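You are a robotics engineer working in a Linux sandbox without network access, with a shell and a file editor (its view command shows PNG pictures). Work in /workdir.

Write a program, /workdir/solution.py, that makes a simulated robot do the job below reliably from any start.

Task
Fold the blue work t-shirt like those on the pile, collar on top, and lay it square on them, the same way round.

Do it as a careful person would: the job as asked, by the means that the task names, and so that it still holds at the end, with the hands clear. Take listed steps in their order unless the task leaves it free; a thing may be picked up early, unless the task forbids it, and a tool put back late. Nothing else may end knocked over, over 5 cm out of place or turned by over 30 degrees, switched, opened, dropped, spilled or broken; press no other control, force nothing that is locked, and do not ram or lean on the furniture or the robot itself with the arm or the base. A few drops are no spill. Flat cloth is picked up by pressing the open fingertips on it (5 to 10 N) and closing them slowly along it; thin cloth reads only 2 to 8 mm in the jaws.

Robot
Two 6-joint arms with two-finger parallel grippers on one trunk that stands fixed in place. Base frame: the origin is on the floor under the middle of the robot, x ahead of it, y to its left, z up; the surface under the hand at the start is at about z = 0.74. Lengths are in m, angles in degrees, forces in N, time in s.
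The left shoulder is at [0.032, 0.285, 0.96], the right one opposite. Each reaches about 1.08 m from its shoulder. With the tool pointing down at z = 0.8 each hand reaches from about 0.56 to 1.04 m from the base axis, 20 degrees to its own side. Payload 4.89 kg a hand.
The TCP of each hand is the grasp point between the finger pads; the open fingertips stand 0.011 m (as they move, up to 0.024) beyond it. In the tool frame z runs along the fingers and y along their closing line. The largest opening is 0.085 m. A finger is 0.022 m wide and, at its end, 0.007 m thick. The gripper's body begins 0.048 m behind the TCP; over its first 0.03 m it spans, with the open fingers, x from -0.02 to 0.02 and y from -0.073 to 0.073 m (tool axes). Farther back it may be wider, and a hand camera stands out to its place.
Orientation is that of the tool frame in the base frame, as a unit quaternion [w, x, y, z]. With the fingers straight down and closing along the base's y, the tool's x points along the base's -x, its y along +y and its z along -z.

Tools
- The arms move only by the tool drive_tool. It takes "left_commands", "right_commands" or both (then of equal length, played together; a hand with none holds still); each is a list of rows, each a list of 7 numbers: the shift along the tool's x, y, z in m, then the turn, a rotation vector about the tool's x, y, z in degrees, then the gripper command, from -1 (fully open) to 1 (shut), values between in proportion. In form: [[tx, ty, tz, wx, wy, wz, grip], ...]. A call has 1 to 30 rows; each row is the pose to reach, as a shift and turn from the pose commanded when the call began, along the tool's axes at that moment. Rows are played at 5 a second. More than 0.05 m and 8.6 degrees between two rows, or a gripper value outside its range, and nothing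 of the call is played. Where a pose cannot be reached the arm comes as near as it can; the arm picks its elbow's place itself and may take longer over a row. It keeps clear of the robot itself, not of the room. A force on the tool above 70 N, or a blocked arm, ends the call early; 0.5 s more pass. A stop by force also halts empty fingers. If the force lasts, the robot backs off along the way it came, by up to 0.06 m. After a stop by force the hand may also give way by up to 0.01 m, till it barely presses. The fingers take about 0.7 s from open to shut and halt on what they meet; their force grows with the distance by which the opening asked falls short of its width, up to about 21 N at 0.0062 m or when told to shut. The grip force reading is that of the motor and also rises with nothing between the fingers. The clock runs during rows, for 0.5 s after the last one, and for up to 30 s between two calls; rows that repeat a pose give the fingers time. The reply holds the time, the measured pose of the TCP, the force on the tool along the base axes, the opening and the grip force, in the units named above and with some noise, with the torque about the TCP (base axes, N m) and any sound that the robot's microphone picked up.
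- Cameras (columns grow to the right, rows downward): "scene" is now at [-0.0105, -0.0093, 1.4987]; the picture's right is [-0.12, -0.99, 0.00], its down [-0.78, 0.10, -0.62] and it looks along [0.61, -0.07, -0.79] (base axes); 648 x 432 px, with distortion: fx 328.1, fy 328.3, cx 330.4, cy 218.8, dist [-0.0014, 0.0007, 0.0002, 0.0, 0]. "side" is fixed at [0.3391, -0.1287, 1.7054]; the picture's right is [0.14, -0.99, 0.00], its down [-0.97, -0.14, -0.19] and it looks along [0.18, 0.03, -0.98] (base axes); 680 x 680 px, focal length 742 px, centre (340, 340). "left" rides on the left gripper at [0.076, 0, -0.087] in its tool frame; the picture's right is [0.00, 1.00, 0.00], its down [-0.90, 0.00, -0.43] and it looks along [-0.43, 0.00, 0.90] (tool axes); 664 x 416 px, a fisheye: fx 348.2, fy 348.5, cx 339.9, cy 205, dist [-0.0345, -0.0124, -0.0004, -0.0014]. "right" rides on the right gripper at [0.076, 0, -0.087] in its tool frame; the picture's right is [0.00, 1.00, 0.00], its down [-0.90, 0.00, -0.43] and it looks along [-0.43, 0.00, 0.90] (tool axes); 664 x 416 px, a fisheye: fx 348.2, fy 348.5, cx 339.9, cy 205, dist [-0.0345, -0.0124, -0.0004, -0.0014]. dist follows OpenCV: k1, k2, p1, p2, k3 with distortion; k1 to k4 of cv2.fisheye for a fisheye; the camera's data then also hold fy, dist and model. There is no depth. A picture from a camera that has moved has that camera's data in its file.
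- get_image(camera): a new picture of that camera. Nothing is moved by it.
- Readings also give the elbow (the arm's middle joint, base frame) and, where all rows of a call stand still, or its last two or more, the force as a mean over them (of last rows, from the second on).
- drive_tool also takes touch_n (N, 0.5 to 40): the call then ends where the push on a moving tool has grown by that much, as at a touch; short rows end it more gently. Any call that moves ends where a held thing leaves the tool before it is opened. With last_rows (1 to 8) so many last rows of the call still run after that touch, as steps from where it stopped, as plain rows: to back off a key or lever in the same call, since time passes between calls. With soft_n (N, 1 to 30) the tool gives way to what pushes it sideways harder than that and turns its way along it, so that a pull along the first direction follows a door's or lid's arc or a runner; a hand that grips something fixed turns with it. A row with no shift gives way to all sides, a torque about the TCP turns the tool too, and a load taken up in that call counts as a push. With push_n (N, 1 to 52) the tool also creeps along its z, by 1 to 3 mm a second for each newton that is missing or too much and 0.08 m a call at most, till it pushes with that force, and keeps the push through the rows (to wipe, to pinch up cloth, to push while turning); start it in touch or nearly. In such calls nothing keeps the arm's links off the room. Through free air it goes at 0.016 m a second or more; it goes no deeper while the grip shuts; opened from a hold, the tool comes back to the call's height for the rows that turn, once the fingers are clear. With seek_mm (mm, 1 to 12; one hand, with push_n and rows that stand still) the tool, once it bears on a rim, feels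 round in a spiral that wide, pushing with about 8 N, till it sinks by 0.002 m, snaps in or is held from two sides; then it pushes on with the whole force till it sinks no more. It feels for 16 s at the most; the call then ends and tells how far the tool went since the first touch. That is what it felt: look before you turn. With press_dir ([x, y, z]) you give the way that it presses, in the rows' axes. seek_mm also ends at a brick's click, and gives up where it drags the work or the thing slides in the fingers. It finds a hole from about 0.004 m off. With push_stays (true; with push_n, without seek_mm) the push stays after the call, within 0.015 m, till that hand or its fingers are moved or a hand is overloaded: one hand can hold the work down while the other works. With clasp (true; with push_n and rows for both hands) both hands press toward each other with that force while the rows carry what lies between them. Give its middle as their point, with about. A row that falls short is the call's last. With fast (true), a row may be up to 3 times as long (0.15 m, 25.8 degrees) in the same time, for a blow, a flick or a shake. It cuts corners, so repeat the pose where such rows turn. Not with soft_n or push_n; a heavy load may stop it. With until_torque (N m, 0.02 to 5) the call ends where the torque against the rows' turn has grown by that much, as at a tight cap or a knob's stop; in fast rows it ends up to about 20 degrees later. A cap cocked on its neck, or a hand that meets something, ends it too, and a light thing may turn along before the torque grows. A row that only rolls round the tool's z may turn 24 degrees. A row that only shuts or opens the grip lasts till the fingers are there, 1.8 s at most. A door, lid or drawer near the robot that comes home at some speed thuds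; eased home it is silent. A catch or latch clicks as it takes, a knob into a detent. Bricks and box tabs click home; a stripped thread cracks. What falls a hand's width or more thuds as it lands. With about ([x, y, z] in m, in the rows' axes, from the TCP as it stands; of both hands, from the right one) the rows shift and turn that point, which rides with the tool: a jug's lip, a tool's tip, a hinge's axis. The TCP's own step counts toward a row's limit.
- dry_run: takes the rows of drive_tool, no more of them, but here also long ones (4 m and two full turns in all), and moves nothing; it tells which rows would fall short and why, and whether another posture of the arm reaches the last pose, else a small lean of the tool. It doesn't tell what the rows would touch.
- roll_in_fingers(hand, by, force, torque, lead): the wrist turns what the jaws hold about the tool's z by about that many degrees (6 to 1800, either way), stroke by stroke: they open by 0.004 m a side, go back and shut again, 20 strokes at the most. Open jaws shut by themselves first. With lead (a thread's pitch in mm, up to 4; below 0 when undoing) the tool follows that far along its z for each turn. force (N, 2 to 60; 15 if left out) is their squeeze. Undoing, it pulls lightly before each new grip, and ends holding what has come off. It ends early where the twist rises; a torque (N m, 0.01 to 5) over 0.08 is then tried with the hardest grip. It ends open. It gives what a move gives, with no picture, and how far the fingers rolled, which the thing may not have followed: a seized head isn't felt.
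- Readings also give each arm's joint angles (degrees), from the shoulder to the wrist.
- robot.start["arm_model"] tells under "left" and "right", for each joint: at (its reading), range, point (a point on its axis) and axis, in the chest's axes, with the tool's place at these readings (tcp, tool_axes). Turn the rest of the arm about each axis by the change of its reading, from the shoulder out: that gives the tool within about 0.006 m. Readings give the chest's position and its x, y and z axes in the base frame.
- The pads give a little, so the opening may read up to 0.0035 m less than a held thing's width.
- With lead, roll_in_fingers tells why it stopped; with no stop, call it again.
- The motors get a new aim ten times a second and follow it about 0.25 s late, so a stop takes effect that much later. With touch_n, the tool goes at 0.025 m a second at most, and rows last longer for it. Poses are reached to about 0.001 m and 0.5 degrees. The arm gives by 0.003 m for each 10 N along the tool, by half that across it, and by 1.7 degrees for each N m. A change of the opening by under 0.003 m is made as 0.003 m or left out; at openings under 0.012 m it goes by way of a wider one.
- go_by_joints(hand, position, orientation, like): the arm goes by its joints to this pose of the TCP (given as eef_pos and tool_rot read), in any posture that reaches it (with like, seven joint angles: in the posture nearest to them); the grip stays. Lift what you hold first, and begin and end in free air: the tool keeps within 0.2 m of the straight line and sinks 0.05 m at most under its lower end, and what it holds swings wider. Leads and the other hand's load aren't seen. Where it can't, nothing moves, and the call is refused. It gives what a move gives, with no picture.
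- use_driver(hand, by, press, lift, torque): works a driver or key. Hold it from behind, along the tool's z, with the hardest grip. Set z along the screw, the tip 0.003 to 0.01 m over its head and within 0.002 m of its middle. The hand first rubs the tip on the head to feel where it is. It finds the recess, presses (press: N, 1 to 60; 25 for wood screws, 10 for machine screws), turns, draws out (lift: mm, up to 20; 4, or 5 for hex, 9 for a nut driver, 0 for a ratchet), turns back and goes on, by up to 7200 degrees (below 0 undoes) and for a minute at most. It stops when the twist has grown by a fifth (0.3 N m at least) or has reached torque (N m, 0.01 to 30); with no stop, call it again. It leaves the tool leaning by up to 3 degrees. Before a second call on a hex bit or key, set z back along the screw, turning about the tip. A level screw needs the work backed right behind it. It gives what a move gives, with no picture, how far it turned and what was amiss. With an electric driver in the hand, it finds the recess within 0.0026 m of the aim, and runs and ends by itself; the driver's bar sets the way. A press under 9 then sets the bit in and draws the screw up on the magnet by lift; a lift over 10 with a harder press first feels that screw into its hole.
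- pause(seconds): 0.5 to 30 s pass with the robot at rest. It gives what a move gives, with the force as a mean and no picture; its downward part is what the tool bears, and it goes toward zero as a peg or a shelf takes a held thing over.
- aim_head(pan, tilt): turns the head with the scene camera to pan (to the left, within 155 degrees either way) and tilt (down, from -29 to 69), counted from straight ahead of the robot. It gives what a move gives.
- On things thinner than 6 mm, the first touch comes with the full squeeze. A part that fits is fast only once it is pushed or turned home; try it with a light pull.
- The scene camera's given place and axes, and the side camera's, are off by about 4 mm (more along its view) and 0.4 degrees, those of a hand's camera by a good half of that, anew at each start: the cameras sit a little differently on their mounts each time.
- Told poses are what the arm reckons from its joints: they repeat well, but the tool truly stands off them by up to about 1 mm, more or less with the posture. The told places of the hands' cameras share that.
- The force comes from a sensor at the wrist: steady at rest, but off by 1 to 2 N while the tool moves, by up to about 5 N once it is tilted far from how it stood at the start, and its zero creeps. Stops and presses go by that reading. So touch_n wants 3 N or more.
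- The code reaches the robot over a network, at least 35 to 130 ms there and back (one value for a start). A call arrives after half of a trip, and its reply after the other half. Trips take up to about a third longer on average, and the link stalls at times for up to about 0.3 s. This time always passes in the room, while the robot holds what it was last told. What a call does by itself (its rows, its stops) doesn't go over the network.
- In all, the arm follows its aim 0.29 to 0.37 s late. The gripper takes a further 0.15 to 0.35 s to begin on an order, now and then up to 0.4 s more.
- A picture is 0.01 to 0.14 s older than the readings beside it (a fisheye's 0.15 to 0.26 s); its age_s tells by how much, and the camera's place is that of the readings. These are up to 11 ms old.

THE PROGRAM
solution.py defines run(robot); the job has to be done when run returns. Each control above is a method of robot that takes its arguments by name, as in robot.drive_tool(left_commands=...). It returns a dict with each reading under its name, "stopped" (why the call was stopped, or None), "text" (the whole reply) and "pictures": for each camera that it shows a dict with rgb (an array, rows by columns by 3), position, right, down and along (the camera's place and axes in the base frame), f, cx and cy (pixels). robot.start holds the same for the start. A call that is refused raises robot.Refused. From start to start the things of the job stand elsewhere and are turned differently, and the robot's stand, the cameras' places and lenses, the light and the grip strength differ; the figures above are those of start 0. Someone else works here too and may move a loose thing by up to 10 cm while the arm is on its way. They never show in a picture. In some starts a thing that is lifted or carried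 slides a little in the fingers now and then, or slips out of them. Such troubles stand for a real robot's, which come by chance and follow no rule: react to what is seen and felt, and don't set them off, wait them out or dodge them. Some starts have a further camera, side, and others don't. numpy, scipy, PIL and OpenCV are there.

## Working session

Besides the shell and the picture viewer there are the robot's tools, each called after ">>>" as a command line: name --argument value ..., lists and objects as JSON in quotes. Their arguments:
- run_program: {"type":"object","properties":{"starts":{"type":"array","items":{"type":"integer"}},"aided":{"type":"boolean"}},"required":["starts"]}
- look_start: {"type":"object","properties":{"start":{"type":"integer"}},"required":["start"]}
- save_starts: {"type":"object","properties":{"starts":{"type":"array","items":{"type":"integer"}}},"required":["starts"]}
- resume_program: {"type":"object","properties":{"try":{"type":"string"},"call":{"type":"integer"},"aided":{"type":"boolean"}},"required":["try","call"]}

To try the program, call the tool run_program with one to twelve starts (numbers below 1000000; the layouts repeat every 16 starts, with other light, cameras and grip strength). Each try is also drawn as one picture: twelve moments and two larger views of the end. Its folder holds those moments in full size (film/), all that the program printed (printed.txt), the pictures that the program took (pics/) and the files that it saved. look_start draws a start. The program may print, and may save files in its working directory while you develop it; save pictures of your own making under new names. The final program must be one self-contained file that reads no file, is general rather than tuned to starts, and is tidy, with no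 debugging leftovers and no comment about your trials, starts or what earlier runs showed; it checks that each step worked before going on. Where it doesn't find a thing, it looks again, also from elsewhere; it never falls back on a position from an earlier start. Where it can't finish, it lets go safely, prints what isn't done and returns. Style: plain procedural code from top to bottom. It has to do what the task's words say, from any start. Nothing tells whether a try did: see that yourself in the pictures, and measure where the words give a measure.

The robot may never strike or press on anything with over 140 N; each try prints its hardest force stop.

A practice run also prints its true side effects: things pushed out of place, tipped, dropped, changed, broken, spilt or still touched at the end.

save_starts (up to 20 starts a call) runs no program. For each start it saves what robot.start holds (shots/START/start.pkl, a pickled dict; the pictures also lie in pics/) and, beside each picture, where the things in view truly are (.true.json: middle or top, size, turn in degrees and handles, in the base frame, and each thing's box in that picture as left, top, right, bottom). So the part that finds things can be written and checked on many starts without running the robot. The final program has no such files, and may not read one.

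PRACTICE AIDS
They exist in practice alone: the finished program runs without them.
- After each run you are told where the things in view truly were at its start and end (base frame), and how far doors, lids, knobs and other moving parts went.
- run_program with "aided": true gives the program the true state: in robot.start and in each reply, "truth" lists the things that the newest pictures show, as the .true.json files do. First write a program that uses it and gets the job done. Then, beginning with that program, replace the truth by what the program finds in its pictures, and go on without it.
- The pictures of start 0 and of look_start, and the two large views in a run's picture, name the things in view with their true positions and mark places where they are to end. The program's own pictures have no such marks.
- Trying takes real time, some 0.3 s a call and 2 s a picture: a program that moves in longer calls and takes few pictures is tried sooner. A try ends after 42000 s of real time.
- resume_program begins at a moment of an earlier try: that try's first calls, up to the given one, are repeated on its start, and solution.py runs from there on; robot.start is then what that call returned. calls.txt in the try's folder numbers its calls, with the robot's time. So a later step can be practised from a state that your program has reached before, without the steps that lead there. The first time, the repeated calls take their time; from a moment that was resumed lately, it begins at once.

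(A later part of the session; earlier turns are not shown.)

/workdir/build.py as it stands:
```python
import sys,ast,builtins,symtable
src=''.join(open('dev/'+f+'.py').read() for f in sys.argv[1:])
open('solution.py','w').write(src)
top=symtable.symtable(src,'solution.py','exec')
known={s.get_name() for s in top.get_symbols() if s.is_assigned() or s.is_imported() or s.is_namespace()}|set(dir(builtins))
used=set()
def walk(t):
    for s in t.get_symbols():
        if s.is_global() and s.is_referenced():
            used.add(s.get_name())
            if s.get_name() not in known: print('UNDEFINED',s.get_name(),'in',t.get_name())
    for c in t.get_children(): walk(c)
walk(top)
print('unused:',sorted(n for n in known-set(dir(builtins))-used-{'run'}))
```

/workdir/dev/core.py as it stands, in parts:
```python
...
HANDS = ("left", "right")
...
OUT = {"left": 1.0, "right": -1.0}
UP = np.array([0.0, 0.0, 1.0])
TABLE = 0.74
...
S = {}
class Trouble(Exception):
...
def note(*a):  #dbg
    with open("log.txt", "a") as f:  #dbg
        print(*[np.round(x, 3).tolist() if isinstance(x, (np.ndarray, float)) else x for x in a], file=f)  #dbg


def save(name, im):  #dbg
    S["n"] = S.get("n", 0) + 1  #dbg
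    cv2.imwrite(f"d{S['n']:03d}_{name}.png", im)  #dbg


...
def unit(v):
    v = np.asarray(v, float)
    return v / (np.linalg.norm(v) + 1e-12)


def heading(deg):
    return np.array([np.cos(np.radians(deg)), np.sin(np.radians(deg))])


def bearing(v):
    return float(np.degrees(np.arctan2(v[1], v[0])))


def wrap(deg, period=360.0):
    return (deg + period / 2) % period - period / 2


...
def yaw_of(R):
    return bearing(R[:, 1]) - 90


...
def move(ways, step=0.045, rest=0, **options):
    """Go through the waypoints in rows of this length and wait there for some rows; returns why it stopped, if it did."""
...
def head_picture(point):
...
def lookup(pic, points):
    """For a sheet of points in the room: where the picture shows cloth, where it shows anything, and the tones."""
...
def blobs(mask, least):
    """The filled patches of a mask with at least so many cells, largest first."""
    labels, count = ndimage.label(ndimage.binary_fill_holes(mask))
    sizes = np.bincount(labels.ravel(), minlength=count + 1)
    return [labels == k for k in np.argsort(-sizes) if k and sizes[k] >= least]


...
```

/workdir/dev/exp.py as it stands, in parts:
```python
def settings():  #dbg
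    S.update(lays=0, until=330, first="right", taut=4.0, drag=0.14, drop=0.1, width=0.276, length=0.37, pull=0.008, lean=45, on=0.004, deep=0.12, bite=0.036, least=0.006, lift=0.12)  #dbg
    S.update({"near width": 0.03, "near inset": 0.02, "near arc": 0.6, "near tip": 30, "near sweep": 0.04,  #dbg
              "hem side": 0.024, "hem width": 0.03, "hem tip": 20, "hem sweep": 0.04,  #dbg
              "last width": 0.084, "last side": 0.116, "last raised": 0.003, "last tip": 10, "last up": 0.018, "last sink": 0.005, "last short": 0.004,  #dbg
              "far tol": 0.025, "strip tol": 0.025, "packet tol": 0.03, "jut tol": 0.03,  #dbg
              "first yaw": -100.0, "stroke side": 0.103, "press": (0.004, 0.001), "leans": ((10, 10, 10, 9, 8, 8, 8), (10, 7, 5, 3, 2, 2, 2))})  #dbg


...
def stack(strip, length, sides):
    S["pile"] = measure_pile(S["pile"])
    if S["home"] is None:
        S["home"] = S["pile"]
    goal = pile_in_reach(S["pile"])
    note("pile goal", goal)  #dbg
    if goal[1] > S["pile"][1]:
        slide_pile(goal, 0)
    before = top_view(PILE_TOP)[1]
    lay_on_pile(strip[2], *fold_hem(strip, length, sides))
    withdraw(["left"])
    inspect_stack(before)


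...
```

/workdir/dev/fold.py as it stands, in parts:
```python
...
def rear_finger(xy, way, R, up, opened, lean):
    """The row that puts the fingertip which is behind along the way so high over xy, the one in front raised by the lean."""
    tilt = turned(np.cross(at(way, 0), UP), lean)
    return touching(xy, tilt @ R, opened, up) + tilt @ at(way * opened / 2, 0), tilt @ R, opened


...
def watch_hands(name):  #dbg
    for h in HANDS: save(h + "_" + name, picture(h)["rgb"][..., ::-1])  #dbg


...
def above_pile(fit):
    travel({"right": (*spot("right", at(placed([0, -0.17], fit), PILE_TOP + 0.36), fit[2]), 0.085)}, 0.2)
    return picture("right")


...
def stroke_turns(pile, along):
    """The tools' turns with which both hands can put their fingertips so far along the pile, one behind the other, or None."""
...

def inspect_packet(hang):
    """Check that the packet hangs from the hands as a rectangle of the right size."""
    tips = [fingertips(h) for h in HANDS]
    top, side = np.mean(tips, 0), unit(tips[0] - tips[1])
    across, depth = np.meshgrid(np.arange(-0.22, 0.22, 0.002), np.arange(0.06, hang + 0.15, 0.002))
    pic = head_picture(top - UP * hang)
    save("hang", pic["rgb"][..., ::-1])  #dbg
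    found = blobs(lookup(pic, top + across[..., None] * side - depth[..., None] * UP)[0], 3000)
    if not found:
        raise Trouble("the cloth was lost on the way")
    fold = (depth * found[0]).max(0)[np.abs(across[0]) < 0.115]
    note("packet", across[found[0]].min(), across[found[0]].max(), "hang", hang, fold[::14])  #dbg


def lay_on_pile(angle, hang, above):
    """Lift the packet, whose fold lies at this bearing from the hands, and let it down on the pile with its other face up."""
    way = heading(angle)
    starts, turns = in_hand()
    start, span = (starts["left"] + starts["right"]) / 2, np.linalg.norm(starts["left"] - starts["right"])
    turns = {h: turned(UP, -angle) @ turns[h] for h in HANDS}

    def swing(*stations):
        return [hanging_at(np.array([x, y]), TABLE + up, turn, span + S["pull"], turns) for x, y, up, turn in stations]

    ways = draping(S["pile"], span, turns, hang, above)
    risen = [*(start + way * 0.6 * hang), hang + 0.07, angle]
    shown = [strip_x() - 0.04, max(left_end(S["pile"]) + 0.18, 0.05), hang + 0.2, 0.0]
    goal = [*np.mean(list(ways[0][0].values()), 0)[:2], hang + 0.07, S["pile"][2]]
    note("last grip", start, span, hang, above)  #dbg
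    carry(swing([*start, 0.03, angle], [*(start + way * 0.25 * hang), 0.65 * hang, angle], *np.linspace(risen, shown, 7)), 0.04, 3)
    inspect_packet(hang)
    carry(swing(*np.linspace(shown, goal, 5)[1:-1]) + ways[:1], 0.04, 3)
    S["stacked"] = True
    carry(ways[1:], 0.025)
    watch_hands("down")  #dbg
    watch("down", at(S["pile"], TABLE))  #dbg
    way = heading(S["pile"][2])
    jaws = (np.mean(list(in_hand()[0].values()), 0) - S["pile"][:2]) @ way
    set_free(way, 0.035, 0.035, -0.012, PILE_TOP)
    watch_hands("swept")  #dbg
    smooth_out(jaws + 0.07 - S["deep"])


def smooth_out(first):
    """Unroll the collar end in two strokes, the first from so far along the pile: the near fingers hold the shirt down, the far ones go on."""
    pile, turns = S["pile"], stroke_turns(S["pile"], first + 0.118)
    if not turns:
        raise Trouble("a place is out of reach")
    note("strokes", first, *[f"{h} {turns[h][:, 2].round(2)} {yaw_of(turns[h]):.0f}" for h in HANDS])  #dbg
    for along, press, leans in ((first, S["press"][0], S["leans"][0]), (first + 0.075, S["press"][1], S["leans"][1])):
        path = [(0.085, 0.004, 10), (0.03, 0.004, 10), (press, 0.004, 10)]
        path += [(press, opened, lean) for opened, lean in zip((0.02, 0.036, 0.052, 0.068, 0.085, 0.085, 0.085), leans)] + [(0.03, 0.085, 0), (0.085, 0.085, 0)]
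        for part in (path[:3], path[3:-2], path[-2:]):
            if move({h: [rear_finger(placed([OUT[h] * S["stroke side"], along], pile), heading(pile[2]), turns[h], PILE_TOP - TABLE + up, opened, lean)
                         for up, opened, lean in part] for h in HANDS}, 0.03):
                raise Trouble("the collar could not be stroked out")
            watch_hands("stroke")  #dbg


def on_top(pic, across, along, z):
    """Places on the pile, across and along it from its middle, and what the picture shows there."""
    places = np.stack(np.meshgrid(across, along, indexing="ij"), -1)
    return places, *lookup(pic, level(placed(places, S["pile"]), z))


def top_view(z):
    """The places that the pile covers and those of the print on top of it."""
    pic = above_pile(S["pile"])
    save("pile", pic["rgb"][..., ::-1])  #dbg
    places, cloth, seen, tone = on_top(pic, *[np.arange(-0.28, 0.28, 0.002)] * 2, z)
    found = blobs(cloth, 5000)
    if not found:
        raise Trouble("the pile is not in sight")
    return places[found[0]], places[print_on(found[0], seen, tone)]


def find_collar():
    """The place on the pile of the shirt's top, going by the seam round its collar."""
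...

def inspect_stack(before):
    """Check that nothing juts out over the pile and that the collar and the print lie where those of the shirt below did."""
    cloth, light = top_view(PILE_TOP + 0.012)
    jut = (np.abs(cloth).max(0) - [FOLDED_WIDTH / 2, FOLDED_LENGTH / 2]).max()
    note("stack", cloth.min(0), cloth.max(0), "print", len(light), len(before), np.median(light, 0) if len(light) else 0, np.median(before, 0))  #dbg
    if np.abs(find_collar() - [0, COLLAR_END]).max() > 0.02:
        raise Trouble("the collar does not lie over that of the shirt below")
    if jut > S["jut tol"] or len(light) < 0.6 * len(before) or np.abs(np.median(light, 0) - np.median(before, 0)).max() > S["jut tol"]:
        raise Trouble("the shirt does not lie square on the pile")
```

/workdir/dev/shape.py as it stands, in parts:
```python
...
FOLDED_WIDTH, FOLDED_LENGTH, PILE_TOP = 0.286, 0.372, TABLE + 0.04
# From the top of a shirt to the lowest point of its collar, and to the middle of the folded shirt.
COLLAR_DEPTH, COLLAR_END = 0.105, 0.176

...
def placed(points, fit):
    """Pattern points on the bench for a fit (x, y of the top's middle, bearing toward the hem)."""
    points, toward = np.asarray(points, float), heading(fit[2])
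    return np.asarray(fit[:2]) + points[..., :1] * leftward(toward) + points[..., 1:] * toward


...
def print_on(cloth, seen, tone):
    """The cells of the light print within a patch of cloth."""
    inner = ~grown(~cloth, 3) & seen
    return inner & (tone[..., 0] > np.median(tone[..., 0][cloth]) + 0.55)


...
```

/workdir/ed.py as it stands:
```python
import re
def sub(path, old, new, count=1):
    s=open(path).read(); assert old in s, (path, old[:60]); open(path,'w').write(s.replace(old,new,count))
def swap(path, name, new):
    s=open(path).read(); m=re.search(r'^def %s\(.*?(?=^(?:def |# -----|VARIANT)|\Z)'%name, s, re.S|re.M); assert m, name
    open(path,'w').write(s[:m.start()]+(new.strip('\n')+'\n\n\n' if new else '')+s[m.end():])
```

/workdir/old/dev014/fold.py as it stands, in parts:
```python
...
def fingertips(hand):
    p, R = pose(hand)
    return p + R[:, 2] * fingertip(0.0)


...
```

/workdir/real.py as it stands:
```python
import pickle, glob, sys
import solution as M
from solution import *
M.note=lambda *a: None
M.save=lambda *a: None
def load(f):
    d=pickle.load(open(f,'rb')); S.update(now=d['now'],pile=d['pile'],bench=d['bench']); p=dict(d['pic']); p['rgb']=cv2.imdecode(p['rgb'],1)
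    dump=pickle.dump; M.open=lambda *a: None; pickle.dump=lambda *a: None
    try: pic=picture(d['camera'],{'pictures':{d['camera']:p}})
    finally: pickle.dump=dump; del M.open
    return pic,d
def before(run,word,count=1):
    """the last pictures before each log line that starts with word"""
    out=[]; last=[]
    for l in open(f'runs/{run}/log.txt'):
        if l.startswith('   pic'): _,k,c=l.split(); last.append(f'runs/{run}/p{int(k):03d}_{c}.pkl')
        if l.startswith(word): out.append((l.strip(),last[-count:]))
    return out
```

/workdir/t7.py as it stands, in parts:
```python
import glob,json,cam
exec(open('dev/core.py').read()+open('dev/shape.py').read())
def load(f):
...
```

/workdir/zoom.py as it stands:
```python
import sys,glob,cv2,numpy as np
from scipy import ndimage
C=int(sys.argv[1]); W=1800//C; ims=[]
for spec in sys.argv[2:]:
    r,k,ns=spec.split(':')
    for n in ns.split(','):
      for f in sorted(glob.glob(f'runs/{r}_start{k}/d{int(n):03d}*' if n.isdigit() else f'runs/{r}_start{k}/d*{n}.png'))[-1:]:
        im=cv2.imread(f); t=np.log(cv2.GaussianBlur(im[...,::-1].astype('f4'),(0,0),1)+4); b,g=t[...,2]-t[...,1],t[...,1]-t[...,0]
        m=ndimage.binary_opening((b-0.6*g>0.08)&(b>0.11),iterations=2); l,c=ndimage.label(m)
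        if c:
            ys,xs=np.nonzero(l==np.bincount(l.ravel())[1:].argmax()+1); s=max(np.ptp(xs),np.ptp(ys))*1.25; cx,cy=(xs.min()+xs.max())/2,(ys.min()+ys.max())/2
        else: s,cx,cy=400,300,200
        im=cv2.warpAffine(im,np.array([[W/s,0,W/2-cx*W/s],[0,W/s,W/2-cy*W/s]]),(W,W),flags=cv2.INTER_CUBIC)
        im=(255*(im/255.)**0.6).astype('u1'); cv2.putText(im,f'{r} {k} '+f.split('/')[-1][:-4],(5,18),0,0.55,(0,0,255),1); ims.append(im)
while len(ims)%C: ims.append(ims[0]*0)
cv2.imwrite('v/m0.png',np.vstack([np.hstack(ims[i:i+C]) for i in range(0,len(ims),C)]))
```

View /workdir/v/m0.png

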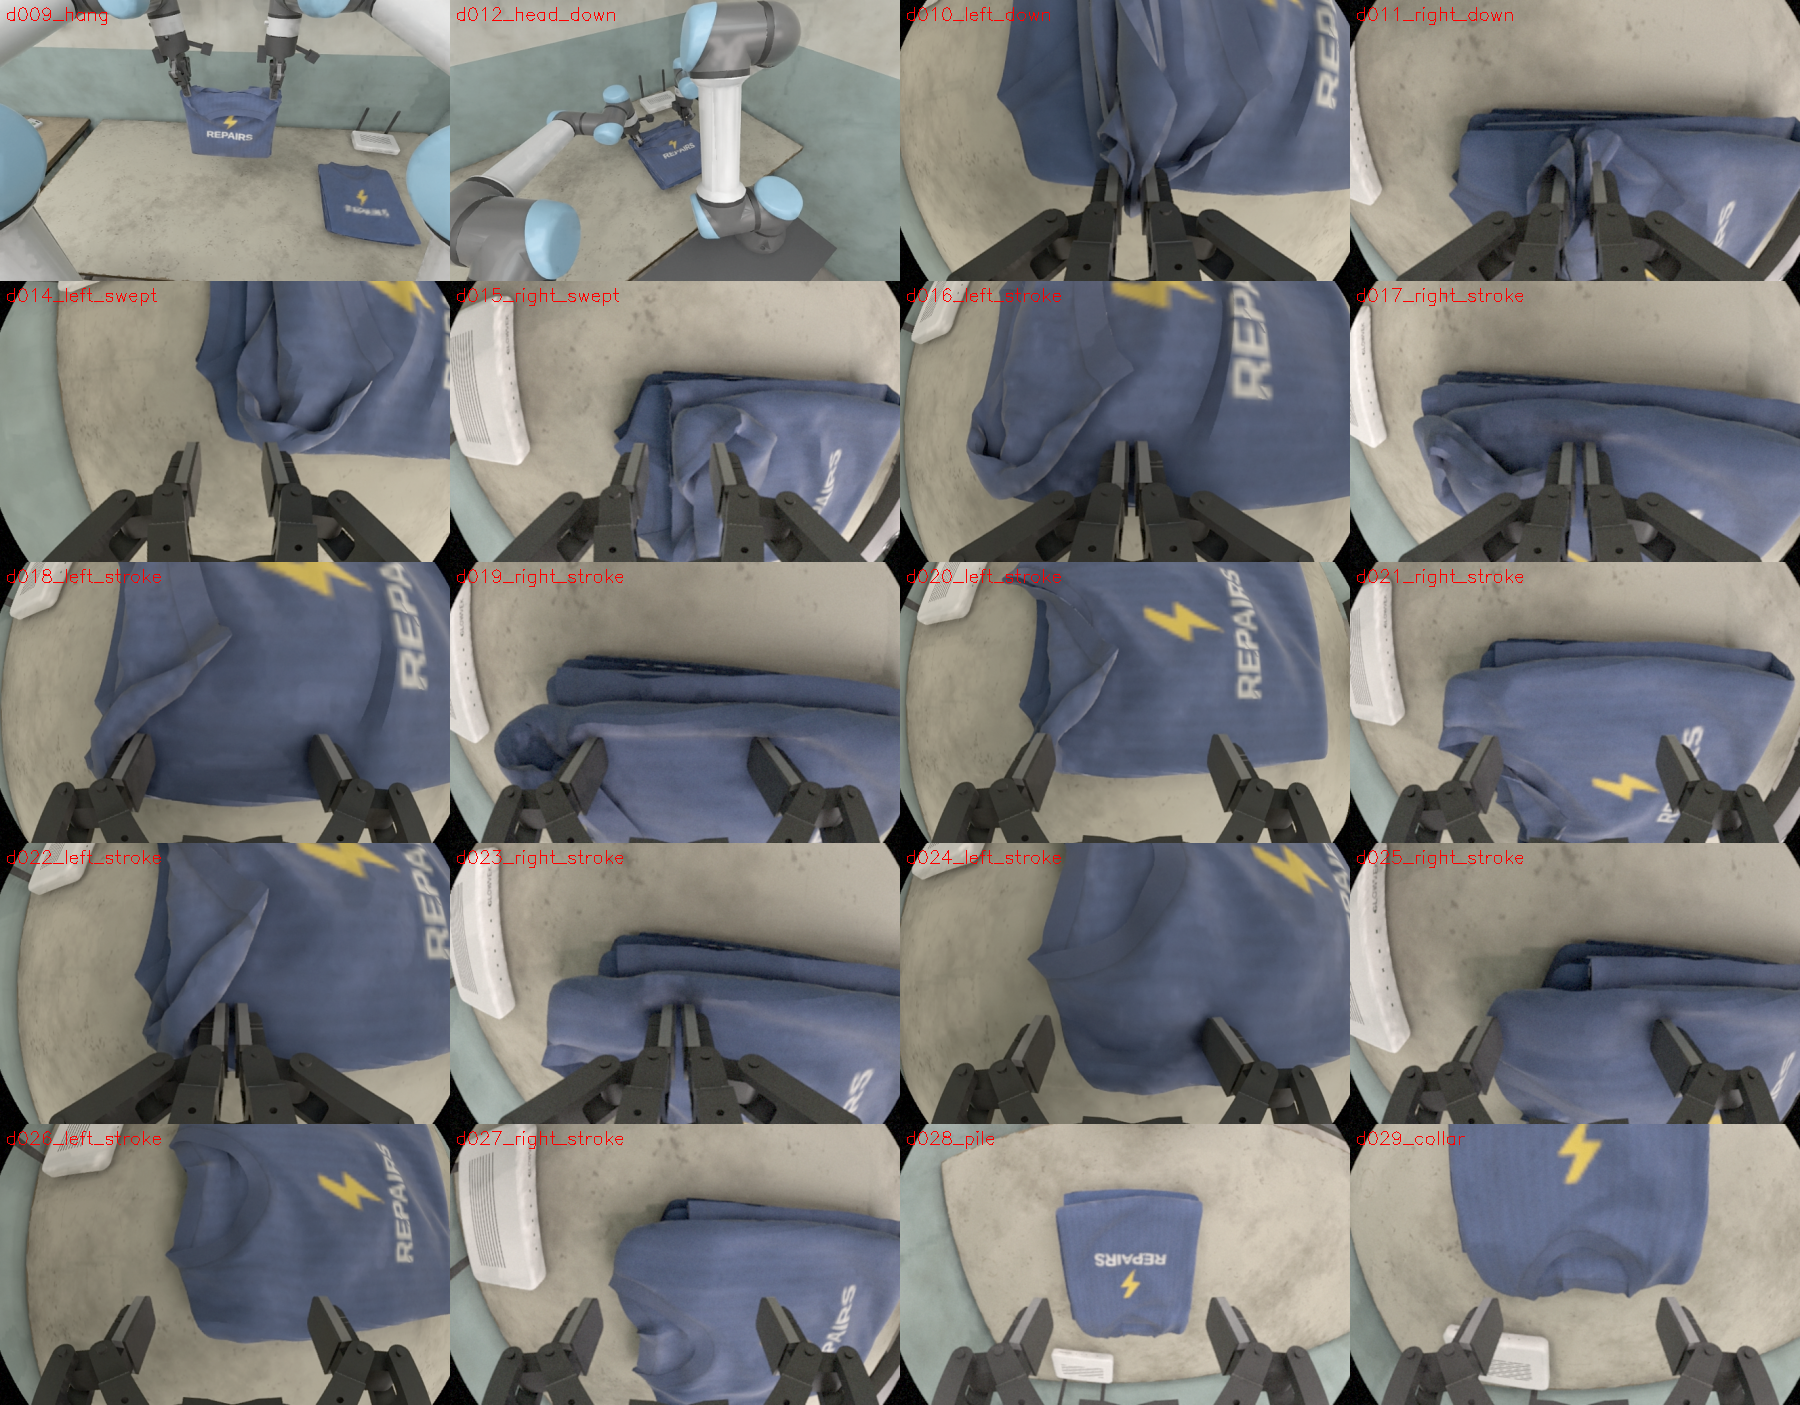

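```bash
cd /workdir && export OMP_NUM_THREADS=1 OPENBLAS_NUM_THREADS=1 && python3 ends.py 030 5 && grep "truth" runs/030_start5/log.txt | tail -26 | cut -c1-200 | awk 'NR%2==1'
```

```text
   truth right [[0.727, 0.168, 0.816], [0.568, 0.126, 0.826], [0.698, 0.192, 0.767], [0.579, 0.221, 0.745]] [0.624, 0.338, 0.742] 0.33 0.834
   truth right [[0.732, 0.238, 0.794], [0.577, 0.197, 0.799], [0.699, 0.195, 0.765], [0.579, 0.221, 0.745]] [0.624, 0.338, 0.742] 0.3 0.807
   truth right [[0.734, 0.254, 0.753], [0.578, 0.255, 0.758], [0.701, 0.2, 0.757], [0.58, 0.222, 0.745]] [0.624, 0.338, 0.742] 0.3 0.779
   truth left [[0.607, -0.343, 0.827], [0.618, -0.513, 0.826], [0.573, -0.39, 0.783], [0.593, -0.504, 0.792]] [0.544, -0.464, 0.804] 0.23 0.837
   truth scene [[0.608, -0.342, 0.827], [0.617, -0.513, 0.827], [0.573, -0.39, 0.783], [0.593, -0.504, 0.792]] [0.544, -0.464, 0.804] 0.22 0.837
   truth right [[0.651, -0.357, 0.8], [0.657, -0.513, 0.795], [0.577, -0.39, 0.784], [0.602, -0.503, 0.792]] [0.573, -0.467, 0.799] 0.25 0.834
   truth right [[0.651, -0.356, 0.8], [0.657, -0.513, 0.795], [0.577, -0.39, 0.784], [0.602, -0.503, 0.792]] [0.573, -0.467, 0.799] 0.25 0.835
   truth right [[0.656, -0.357, 0.795], [0.66, -0.511, 0.787], [0.578, -0.39, 0.784], [0.604, -0.502, 0.793]] [0.615, -0.474, 0.802] 0.25 0.835
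   truth right [[0.654, -0.358, 0.798], [0.659, -0.511, 0.786], [0.577, -0.39, 0.784], [0.606, -0.502, 0.793]] [0.66, -0.477, 0.808] 0.26 0.836
   truth right [[0.655, -0.357, 0.788], [0.66, -0.511, 0.786], [0.578, -0.391, 0.784], [0.607, -0.502, 0.793]] [0.66, -0.476, 0.807] 0.26 0.828
   truth right [[0.656, -0.356, 0.79], [0.66, -0.511, 0.787], [0.578, -0.391, 0.784], [0.607, -0.502, 0.793]] [0.711, -0.469, 0.784] 0.28 0.825
   truth right [[0.655, -0.356, 0.796], [0.66, -0.511, 0.787], [0.578, -0.391, 0.784], [0.607, -0.502, 0.793]] [0.711, -0.469, 0.784] 0.29 0.824
   truth right [[0.655, -0.356, 0.796], [0.66, -0.511, 0.787], [0.578, -0.391, 0.784], [0.607, -0.502, 0.793]] [0.711, -0.469, 0.784] 0.29 0.824
```

View /workdir/v/m0.png

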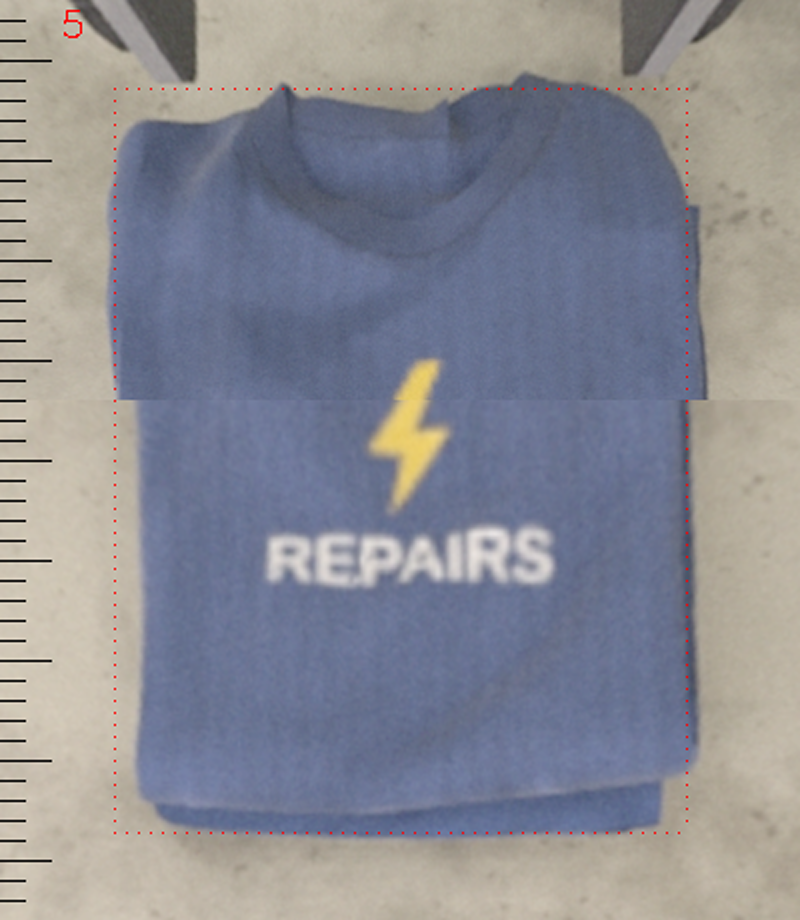

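```bash
cd /workdir && export OMP_NUM_THREADS=1 OPENBLAS_NUM_THREADS=1 && for k in 33 36 38 40 42 44 46 47; do echo == $k; grep "^far \[\|^side \[" runs/026_start$k/log.txt | tail -2 | cut -c1-210; grep -B12 "^strip \[" runs/026_start$k/log.txt | grep "^strip \[\|truth right" | tail -2 | cut -c1-200; grep "^packet" runs/026_start$k/log.txt; done
```

```text
== 33
far [0.142, 0.144, 0.142, 0.14, 0.141, 0.143, 0.135, 0.136, 0.135]
side [0.796, 0.735, -89.885] guess [0.765, 0.74, -90.0] faults [0.18, -0.015, 0.747, 0.011, 0.36] face False 0.003
   truth right [[0.673, 0.054, 0.747], [0.527, 0.052, 0.751], [0.663, 0.556, 0.756], [0.566, 0.587, 0.745]] [0.627, 0.709, 0.742] 0.55 0.775
strip [0.63, 0.724, -91.794] length 0.675 width 0.295
packet -0.144 0.148 hang 0.253 [0.25, 0.256, 0.258, 0.258, 0.26, 0.26, 0.262, 0.262, 0.266]
== 36
far [0.13, 0.133, 0.133, 0.134, 0.136, 0.137, 0.163, 0.163, 0.156]
side [0.97, 0.578, -92.869] guess [0.928, 0.587, -90.0] faults [0.204, -0.592, 0.353, -0.287, 0.84] face False 0.003
   truth right [[0.762, -0.071, 0.757], [0.624, -0.067, 0.755], [0.734, 0.462, 0.766], [0.624, 0.447, 0.745]] [0.693, 0.575, 0.742] 0.53 0.773
strip [0.684, 0.6, -90.682] length 0.684 width 0.285
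packet -0.158 0.142 hang 0.252 [0.282, 0.28, 0.276, 0.272, 0.27, 0.268, 0.262, 0.26, 0.254]
== 38
far [0.131, 0.129, 0.127, 0.124, 0.124, 0.125, 0.133, 0.132, 0.131]
side [0.802, 0.664, -88.414] guess [0.782, 0.671, -90.0] faults [0.352, -0.09, 0.234, 0.159, 0.8] face False 0.003
   truth right [[0.664, -0.028, 0.746], [0.557, -0.023, 0.77], [0.656, 0.502, 0.769], [0.545, 0.51, 0.746]] [0.618, 0.637, 0.742] 0.53 0.777
strip [0.603, 0.652, -87.978] length 0.678 width 0.276
packet -0.134 0.134 hang 0.247 [0.18, 0.222, 0.24, 0.256, 0.26, 0.25, 0.24, 0.23, 0.22]
== 40
far [0.14, 0.139, 0.139, 0.138, 0.14, 0.142, 0.135, 0.136]
side [0.813, 0.481, -90.466] guess [0.78, 0.479, -90.0] faults [0.309, 0.208, 0.343, -0.047, 0.32] face False 0.003
   truth right [[0.657, -0.209, 0.757], [0.561, -0.207, 0.769], [0.661, 0.304, 0.753], [0.556, 0.325, 0.745]] [0.632, 0.453, 0.742] 0.53 0.778
strip [0.63, 0.472, -91.676] length 0.686 width 0.279
packet -0.15 0.136 hang 0.261 [0.254, 0.258, 0.26, 0.258, 0.262, 0.26, 0.262, 0.262, 0.258]
== 42
far [0.142, 0.144, 0.142, 0.141, 0.141, 0.144, 0.143, 0.142]
side [0.805, 0.7, -90.295] guess [0.782, 0.698, -90.0] faults [0.385, 0.033, 0.781, -0.029, 0.16] face False 0.003
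   truth right [[0.685, 0.017, 0.747], [0.543, 0.012, 0.749], [0.674, 0.513, 0.77], [0.585, 0.547, 0.745]] [0.633, 0.672, 0.742] 0.55 0.775
strip [0.64, 0.686, -92.565] length 0.682 width 0.291
packet -0.136 0.144 hang 0.247 [0.236, 0.24, 0.24, 0.238, 0.242, 0.246, 0.246, 0.25, 0.246]
== 44
far [0.145, 0.144, 0.14, 0.139, 0.139, 0.138, 0.142, 0.14, 0.139]
side [0.862, 0.502, -89.479] guess [0.835, 0.508, -90.0] faults [0.468, 0.426, 0.519, 0.052, 0.2] face False 0.003
   truth right [[0.659, -0.181, 0.747], [0.559, -0.195, 0.758], [0.684, 0.33, 0.765], [0.569, 0.355, 0.745]] [0.619, 0.474, 0.742] 0.53 0.77
strip [0.631, 0.49, -90.91] length 0.688 width 0.279
packet -0.134 0.148 hang 0.256 [0.258, 0.26, 0.26, 0.262, 0.262, 0.266, 0.264, 0.264, 0.264]
== 46
far [0.151, 0.152, 0.148, 0.15, 0.149, 0.149, 0.134, 0.135]
side [0.87, 0.476, -89.159] guess [0.841, 0.472, -90.0] faults [0.078, 0.098, 0.54, 0.084, 0.4] face False 0.003
   truth right [[0.653, -0.215, 0.747], [0.563, -0.216, 0.753], [0.685, 0.294, 0.767], [0.568, 0.32, 0.745]] [0.623, 0.439, 0.742] 0.53 0.77
strip [0.63, 0.46, -90.714] length 0.679 width 0.281
packet -0.134 0.152 hang 0.249 [0.24, 0.25, 0.252, 0.256, 0.26, 0.258, 0.252, 0.246, 0.246]
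== 47
far [0.146, 0.146, 0.142, 0.142, 0.142, 0.142, 0.151, 0.15]
side [0.81, 0.581, -89.529] guess [0.782, 0.583, -90.0] faults [0.243, 0.262, 0.752, 0.047, 0.36] face False 0.003
   truth right [[0.66, -0.102, 0.747], [0.561, -0.11, 0.76], [0.692, 0.394, 0.76], [0.569, 0.432, 0.746]] [0.619, 0.552, 0.742] 0.53 0.771
strip [0.633, 0.565, -90.722] length 0.685 width 0.287
packet -0.138 0.146 hang 0.258 [0.272, 0.282, 0.29, 0.296, 0.3, 0.294, 0.29, 0.286, 0.284]
```

```bash
cd /workdir && export OMP_NUM_THREADS=1 OPENBLAS_NUM_THREADS=1 && python3 zoom.py 4 $(for k in 33 36 38 40 42 44 46 47; do echo 026:$k:hang; done) && grep -A3 "^last grip" runs/026_start{36,38,47}/log.txt | cut -c1-200; grep -A4 "^packet" runs/026_start{36,38,47}/log.txt | cut -c1-200
```

```text
runs/026_start36/log.txt:last grip [0.681, 0.233] 0.248 0.252 0.11
runs/026_start36/log.txt-t=228.1 n=28 real=206 | l [0.625 0.181 1.21 ] F[-0.2, -1.4, 0.5] w=0.0097 | r [ 0.629 -0.079  1.207] F[-0.2, 1.3, -1.1] w=0.0105
runs/026_start36/log.txt-   truth scene [[0.625, 0.167, 1.195], [0.651, -0.011, 1.201], [0.641, 0.102, 1.135], [0.621, 0.002, 1.104]] [0.591, 0.062, 1.189] 0.07 1.221
runs/026_start36/log.txt-   pic 51 scene
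--
runs/026_start38/log.txt:last grip [0.634, 0.233] 0.221 0.247 0.114
runs/026_start38/log.txt-t=212.3 n=28 real=225 | l [0.571 0.184 1.209] F[0.8, -1.7, -0.4] w=0.0076 | r [ 0.572 -0.056  1.203] F[-0.9, 1.5, -1.3] w=0.0079
runs/026_start38/log.txt-   truth scene [[0.541, 0.097, 1.204], [0.575, -0.024, 1.208], [0.571, 0.102, 1.117], [0.571, 0.003, 1.117]] [0.543, 0.062, 1.177] 0.07 1.236
runs/026_start38/log.txt-   pic 50 scene
--
runs/026_start47/log.txt:last grip [0.635, 0.254] 0.241 0.258 0.099
runs/026_start47/log.txt-t=199.2 n=27 real=203 | l [0.572 0.178 1.22 ] F[1.3, -0.4, -0.1] w=0.0072 | r [ 0.573 -0.077  1.213] F[0.2, 1.7, -0.6] w=0.0068
runs/026_start47/log.txt-   truth scene [[0.585, 0.084, 1.221], [0.587, -0.03, 1.222], [0.564, 0.101, 1.087], [0.569, -0.008, 1.119]] [0.549, 0.036, 1.211] 0.06 1.241
runs/026_start47/log.txt-   pic 47 scene
runs/026_start36/log.txt:packet -0.158 0.142 hang 0.252 [0.282, 0.28, 0.276, 0.272, 0.27, 0.268, 0.262, 0.26, 0.254]
runs/026_start36/log.txt-t=234.3 n=19 real=121 | l [ 0.577 -0.312  1.085] F[0.3, -0.3, 0.7] w=0.0097 | r [ 0.695 -0.55   1.087] F[-0.5, 1.9, -0.6] w=0.0101
runs/026_start36/log.txt-t=239.1 n=19 real=142 | l [ 0.816 -0.196  0.822] F[-1.6, -1.2, 4.1] w=0.0101 | r [ 0.935 -0.43   0.823] F[-1.3, 1.5, 0.8] w=0.0105
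runs/026_start36/log.txt-   truth left [[0.827, -0.21, 0.811], [0.926, -0.359, 0.814], [0.825, -0.286, 0.788], [0.834, -0.386, 0.792]] [0.842, -0.32, 0.816] 0.23 0.835
runs/026_start36/log.txt-   pic 52 left
--
runs/026_start38/log.txt:packet -0.134 0.134 hang 0.247 [0.18, 0.222, 0.24, 0.256, 0.26, 0.25, 0.24, 0.23, 0.22]
runs/026_start38/log.txt-t=217.7 n=15 real=104 | l [ 0.382 -0.137  1.08 ] F[0.1, -1.1, -0.4] w=0.0076 | r [ 0.329 -0.369  1.081] F[-0.4, 1.8, -1.5] w=0.0079
runs/026_start38/log.txt-t=222.3 n=18 real=139 | l [ 0.641 -0.197  0.822] F[-2.1, -1.9, 3.3] w=0.0076 | r [ 0.586 -0.428  0.822] F[-1.6, 2.0, 1.1] w=0.0079
runs/026_start38/log.txt-   truth left [[0.593, -0.278, 0.825], [0.598, -0.398, 0.827], [0.563, -0.261, 0.791], [0.542, -0.359, 0.797]] [0.58, -0.308, 0.808] 0.22 0.849
runs/026_start38/log.txt-   pic 51 left
--
runs/026_start47/log.txt:packet -0.138 0.146 hang 0.258 [0.272, 0.282, 0.29, 0.296, 0.3, 0.294, 0.29, 0.286, 0.284]
runs/026_start47/log.txt-t=205.4 n=19 real=121 | l [ 0.36  -0.298  1.091] F[0.8, 0.0, -0.7] w=0.0072 | r [ 0.412 -0.544  1.092] F[0.2, 1.2, -0.6] w=0.0068
runs/026_start47/log.txt-t=210.2 n=19 real=137 | l [ 0.629 -0.236  0.823] F[0.1, -0.4, 1.0] w=0.0072 | r [ 0.683 -0.483  0.824] F[-1.3, 1.2, 1.6] w=0.0068
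runs/026_start47/log.txt-   truth left [[0.668, -0.321, 0.825], [0.688, -0.432, 0.827], [0.546, -0.335, 0.793], [0.601, -0.433, 0.794]] [0.637, -0.379, 0.821] 0.23 0.844
runs/026_start47/log.txt-   pic 48 left
```

View /workdir/v/m0.png

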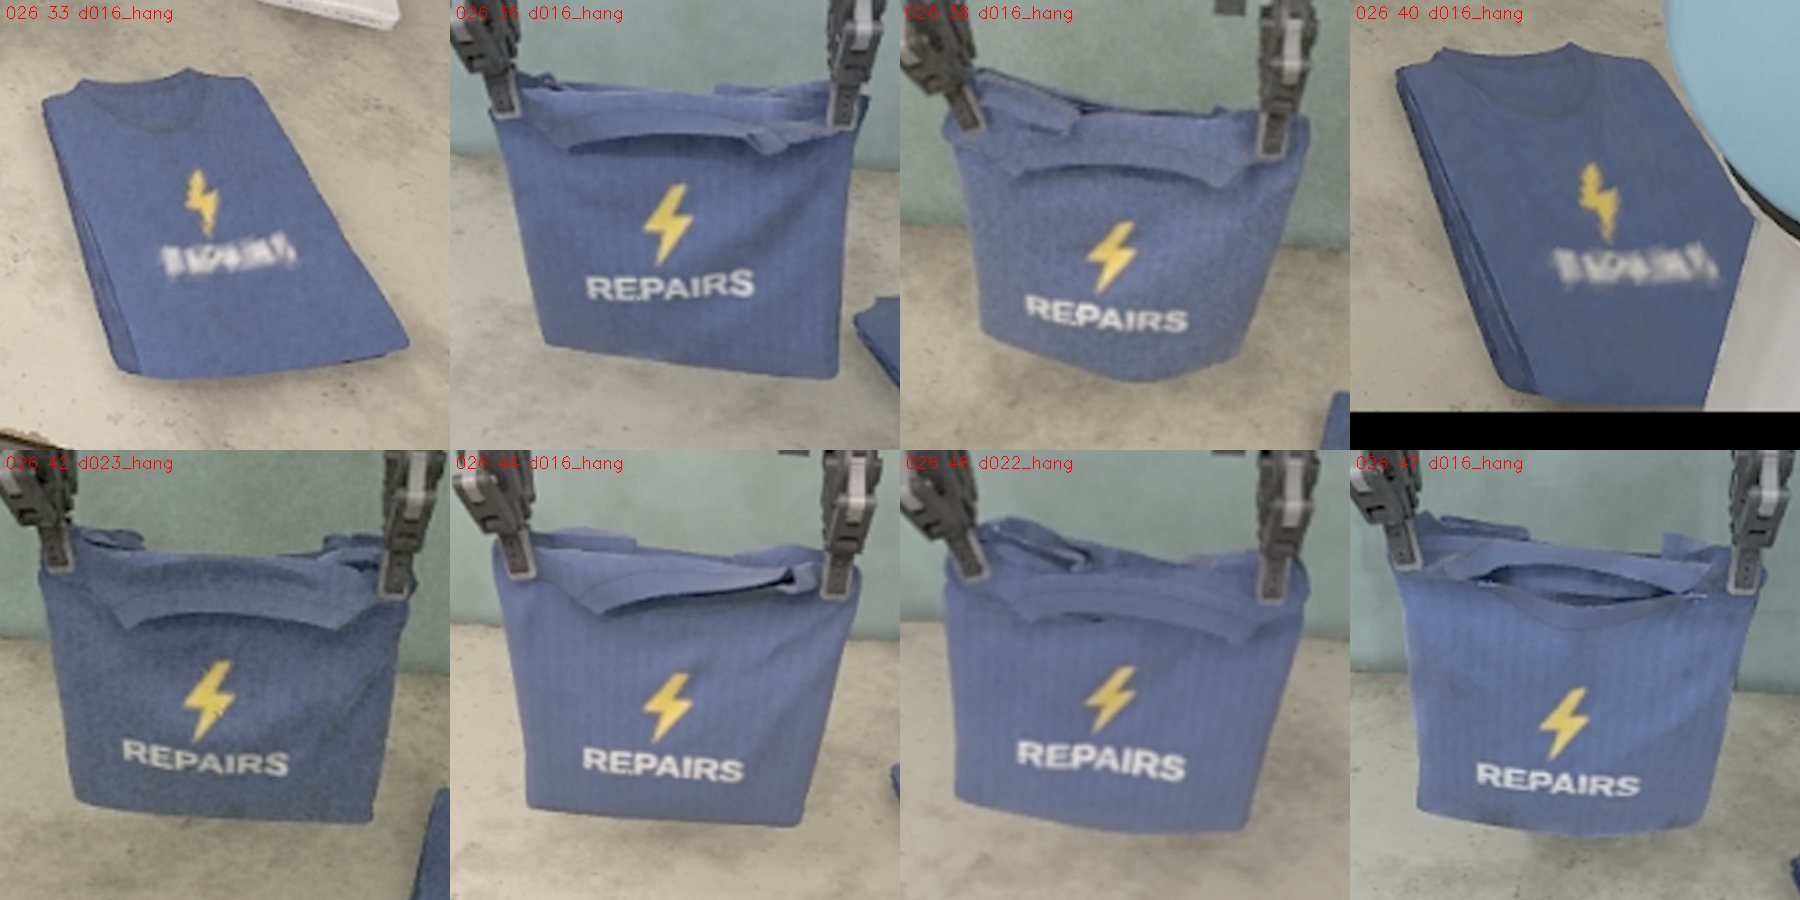

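```bash
cd /workdir && export OMP_NUM_THREADS=1 OPENBLAS_NUM_THREADS=1 && PYTHONPATH=. python3 - <<'E'
from ed import sub, swap
f='dev/fold.py'
swap(f,'smooth_out','''def smooth_out(first):
    """Unroll the collar end in strokes, the first from so far along the pile: the near fingers hold the shirt down, the far ones go on."""
    pile, turns = S["pile"], stroke_turns(S["pile"], 0.135)
    if not turns:
        raise Trouble("a place is out of reach")
    note("strokes", first, *[f"{h} {turns[h][:, 2].round(2)} {yaw_of(turns[h]):.0f}" for h in HANDS])  #dbg
    for along, press, lean in np.linspace([first, 0.005, 8], [0.09, 0.003, 2], 3):
        opens = [(press, 0.085 * s, 10 + (lean - 10) * s) for s in (0.24, 0.43, 0.62, 0.81, 1, 1, 1)]
        for path in ([(up, 0.004, 10) for up in (0.08, 0.03, press)], opens + [(0.03, 0.085, 0), (0.075, 0.085, 0)]):
            if move({h: [rear_finger(placed([OUT[h] * S["stroke side"], along], pile), heading(pile[2]), turns[h], PILE_TOP - TABLE + up, *rest)
                         for up, *rest in path] for h in HANDS}, 0.03):
                raise Trouble("the collar could not be stroked out")
        watch_hands("stroke")  #dbg
''')
swap(f,'inspect_packet','''def inspect_packet(hang):
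    """Check that the packet hangs from the hands only as far down as it does with the hem in the jaws."""
    tips = [fingertips(h) for h in HANDS]
    top, side = np.mean(tips, 0), unit(tips[0] - tips[1])
    across, depth = np.meshgrid(np.arange(-0.115, 0.115, 0.002), np.arange(0.06, hang + 0.15, 0.002))
    pic = head_picture(top - UP * hang)
    save("hang", pic["rgb"][..., ::-1])  #dbg
    found = blobs(lookup(pic, top + across[..., None] * side - depth[..., None] * UP)[0], 3000)
    if found: note("packet", "hang", hang, (depth * found[0]).max(0)[::14])  #dbg
    if not found or np.median((depth * found[0]).max(0)) > hang + 0.06:
        raise Trouble("the hem has slipped out of the jaws")
''')
swap(f,'top_view','''def top_view(thickness):
    """How far cloth juts out over the pile with a shirt so thick on it, and the place and bearing of the lettering on top."""
    pic, steps = above_pile(S["pile"]), np.arange(-0.28, 0.28, 0.002)
    save("pile", pic["rgb"][..., ::-1])  #dbg
    found = blobs(on_top(pic, steps, steps, PILE_TOP + thickness / 3)[1], 5000)
    places, cloth, seen, tone = on_top(pic, steps, steps, PILE_TOP + thickness)
    light = places[print_on(cloth & found[0], seen, tone)] if found else []
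    if len(light) < 500:
        raise Trouble("the print does not show on top of the pile")
    letters = light[np.abs(light[:, 1] - np.median(light[:, 1]) + 0.005) < 0.025]
    line = np.linalg.eigh(np.cov(letters.T))[1][:, 1]
    note("top view", places[found[0]].min(0), places[found[0]].max(0), len(light), letters.mean(0), wrap(bearing(line), 180))  #dbg
    return (np.abs(places[found[0]]).max(0) - [FOLDED_WIDTH / 2, FOLDED_LENGTH / 2]).max(), np.array([*letters.mean(0), wrap(bearing(line), 180)])
''')
swap(f,'inspect_stack','''def inspect_stack(below):
    """Check that nothing juts out over the pile and that the collar and the lettering lie where those of the shirt below do."""
    jut, letters = top_view(0.035)
    if np.abs(find_collar() - [0, COLLAR_END]).max() > 0.025:
        raise Trouble("the collar does not lie over that of the shirt below")
    if jut > 0.02 or (np.abs(letters - below) > [0.025, 0.03, 6]).any():
        raise Trouble("the shirt does not lie square on the pile")
''')
sub('dev/exp.py','top_view(PILE_TOP)[1]','top_view(0.0)[1]')
sub('dev/exp.py','on=0.004, deep=0.12','on=-0.005, deep=0.134')
sub('dev/exp.py','"hem width": 0.03','"hem width": 0.038')
sub('dev/exp.py','"last up": 0.018','"last up": 0.026')
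sub('dev/shape.py','0.105, 0.176','0.105, 0.188')
E
python3 build.py core shape survey grip spread fold exp res; cat > t28.py <<'E'
from real import *
import sys
out=[]
M.note=lambda *a: out.append([np.round(x,3).tolist() if isinstance(x,(np.ndarray,float)) else x for x in a]) if a[0]=='top view' else None
for run in sys.argv[1:]:
    for f in sorted(glob.glob(f'runs/{run}/p*right.pkl')):
        d=pickle.load(open(f,'rb'))
        if d['pile'] is not None and d['pos'][2]>1.2 and np.linalg.norm(np.array(d['now']['right_eef_pos'][:2])-placed([0,-0.17],d['pile']))<0.006:
            pic,d=load(f); M.above_pile=lambda fit: pic
            on=d['truth'] and np.linalg.norm(np.array(d['truth']['centre'][:2])-d['pile'][:2])<0.1
            try: top_view(0.035*on); print(run,'ON ' if on else '   ',out[-1][1:])
            except Trouble as t: print(run,t)
E
python3 t28.py 026_start{33,36,38,40,42,44,46,47} 0{25,27,28,29,30}_start5
```

```text
unused: ['TIME_LIMIT']
026_start33     [[-0.138, -0.182], [0.136, 0.16], 998, [-0.002, -0.076], -0.795]
026_start33     [[-0.136, -0.186], [0.138, 0.154], 997, [0.002, -0.081], -0.118]
026_start33 ON  [[-0.15, -0.188], [0.144, 0.164], 683, [0.02, -0.075], 2.597]
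026_start36     [[-0.138, -0.178], [0.14, 0.166], 1019, [0.0, -0.072], -1.498]
026_start36     [[-0.136, -0.188], [0.14, 0.154], 1021, [0.004, -0.08], 0.105]
026_start36 ON  [[-0.16, -0.188], [0.138, 0.178], 706, [-0.004, -0.065], 2.142]
026_start38     [[-0.14, -0.184], [0.134, 0.158], 1097, [-0.003, -0.077], 0.019]
026_start38     [[-0.134, -0.188], [0.138, 0.154], 1081, [0.001, -0.082], -0.201]
026_start38 ON  [[-0.14, -0.19], [0.148, 0.17], 842, [0.012, -0.078], 4.879]
026_start40     [[-0.134, -0.186], [0.142, 0.154], 948, [0.004, -0.079], 0.629]
026_start40     [[-0.136, -0.186], [0.138, 0.154], 937, [0.0, -0.08], -0.053]
026_start40 ON  [[-0.15, -0.188], [0.152, 0.174], 736, [0.005, -0.084], -3.024]
026_start42     [[-0.136, -0.186], [0.134, 0.152], 981, [0.0, -0.08], -0.636]
026_start42     [[-0.134, -0.188], [0.136, 0.15], 980, [0.002, -0.082], 0.133]
026_start42 ON  [[-0.148, -0.188], [0.146, 0.16], 716, [0.015, -0.089], 0.949]
026_start44     [[-0.136, -0.184], [0.14, 0.16], 1011, [0.003, -0.077], -0.762]
026_start44     [[-0.136, -0.188], [0.138, 0.156], 1018, [0.004, -0.08], 0.24]
026_start44 ON  [[-0.138, -0.19], [0.16, 0.168], 827, [0.019, -0.081], 3.908]
026_start46     [[-0.138, -0.182], [0.142, 0.16], 989, [-0.002, -0.076], -2.817]
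026_start46     [[-0.136, -0.188], [0.138, 0.154], 979, [0.001, -0.082], -0.622]
026_start46 ON  [[-0.138, -0.19], [0.148, 0.164], 692, [0.007, -0.078], 7.043]
026_start47     [[-0.142, -0.174], [0.136, 0.17], 1032, [-0.006, -0.067], -1.274]
026_start47     [[-0.136, -0.186], [0.14, 0.158], 1060, [0.001, -0.079], -0.367]
026_start47 ON  [[-0.15, -0.188], [0.148, 0.158], 853, [0.005, -0.102], 1.437]
025_start5     [[-0.136, -0.186], [0.14, 0.156], 1057, [0.001, -0.08], -1.129]
025_start5     [[-0.136, -0.188], [0.138, 0.154], 1054, [-0.0, -0.082], -0.379]
025_start5 ON  [[-0.154, -0.194], [0.164, 0.174], 894, [-0.002, -0.06], 0.447]
027_start5     [[-0.136, -0.188], [0.14, 0.154], 1036, [-0.001, -0.081], -1.532]
027_start5     [[-0.136, -0.188], [0.138, 0.154], 1047, [0.0, -0.08], 0.072]
027_start5 ON  [[-0.142, -0.196], [0.15, 0.142], 899, [0.011, -0.069], 5.004]
028_start5     [[-0.136, -0.188], [0.14, 0.156], 1050, [-0.0, -0.081], -1.509]
028_start5     [[-0.136, -0.188], [0.138, 0.154], 1046, [0.0, -0.081], -0.313]
029_start5     [[-0.136, -0.188], [0.142, 0.156], 1068, [0.001, -0.08], -1.133]
029_start5     [[-0.136, -0.188], [0.136, 0.152], 1056, [-0.001, -0.081], -0.418]
029_start5 ON  [[-0.132, -0.19], [0.18, 0.188], 660, [0.067, 0.019], 6.302]
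030_start5     [[-0.136, -0.188], [0.14, 0.156], 1049, [-0.0, -0.08], -1.385]
030_start5     [[-0.136, -0.188], [0.138, 0.152], 1030, [0.001, -0.081], 0.327]
030_start5 ON  [[-0.146, -0.19], [0.14, 0.17], 821, [-0.003, -0.057], -0.682]
```

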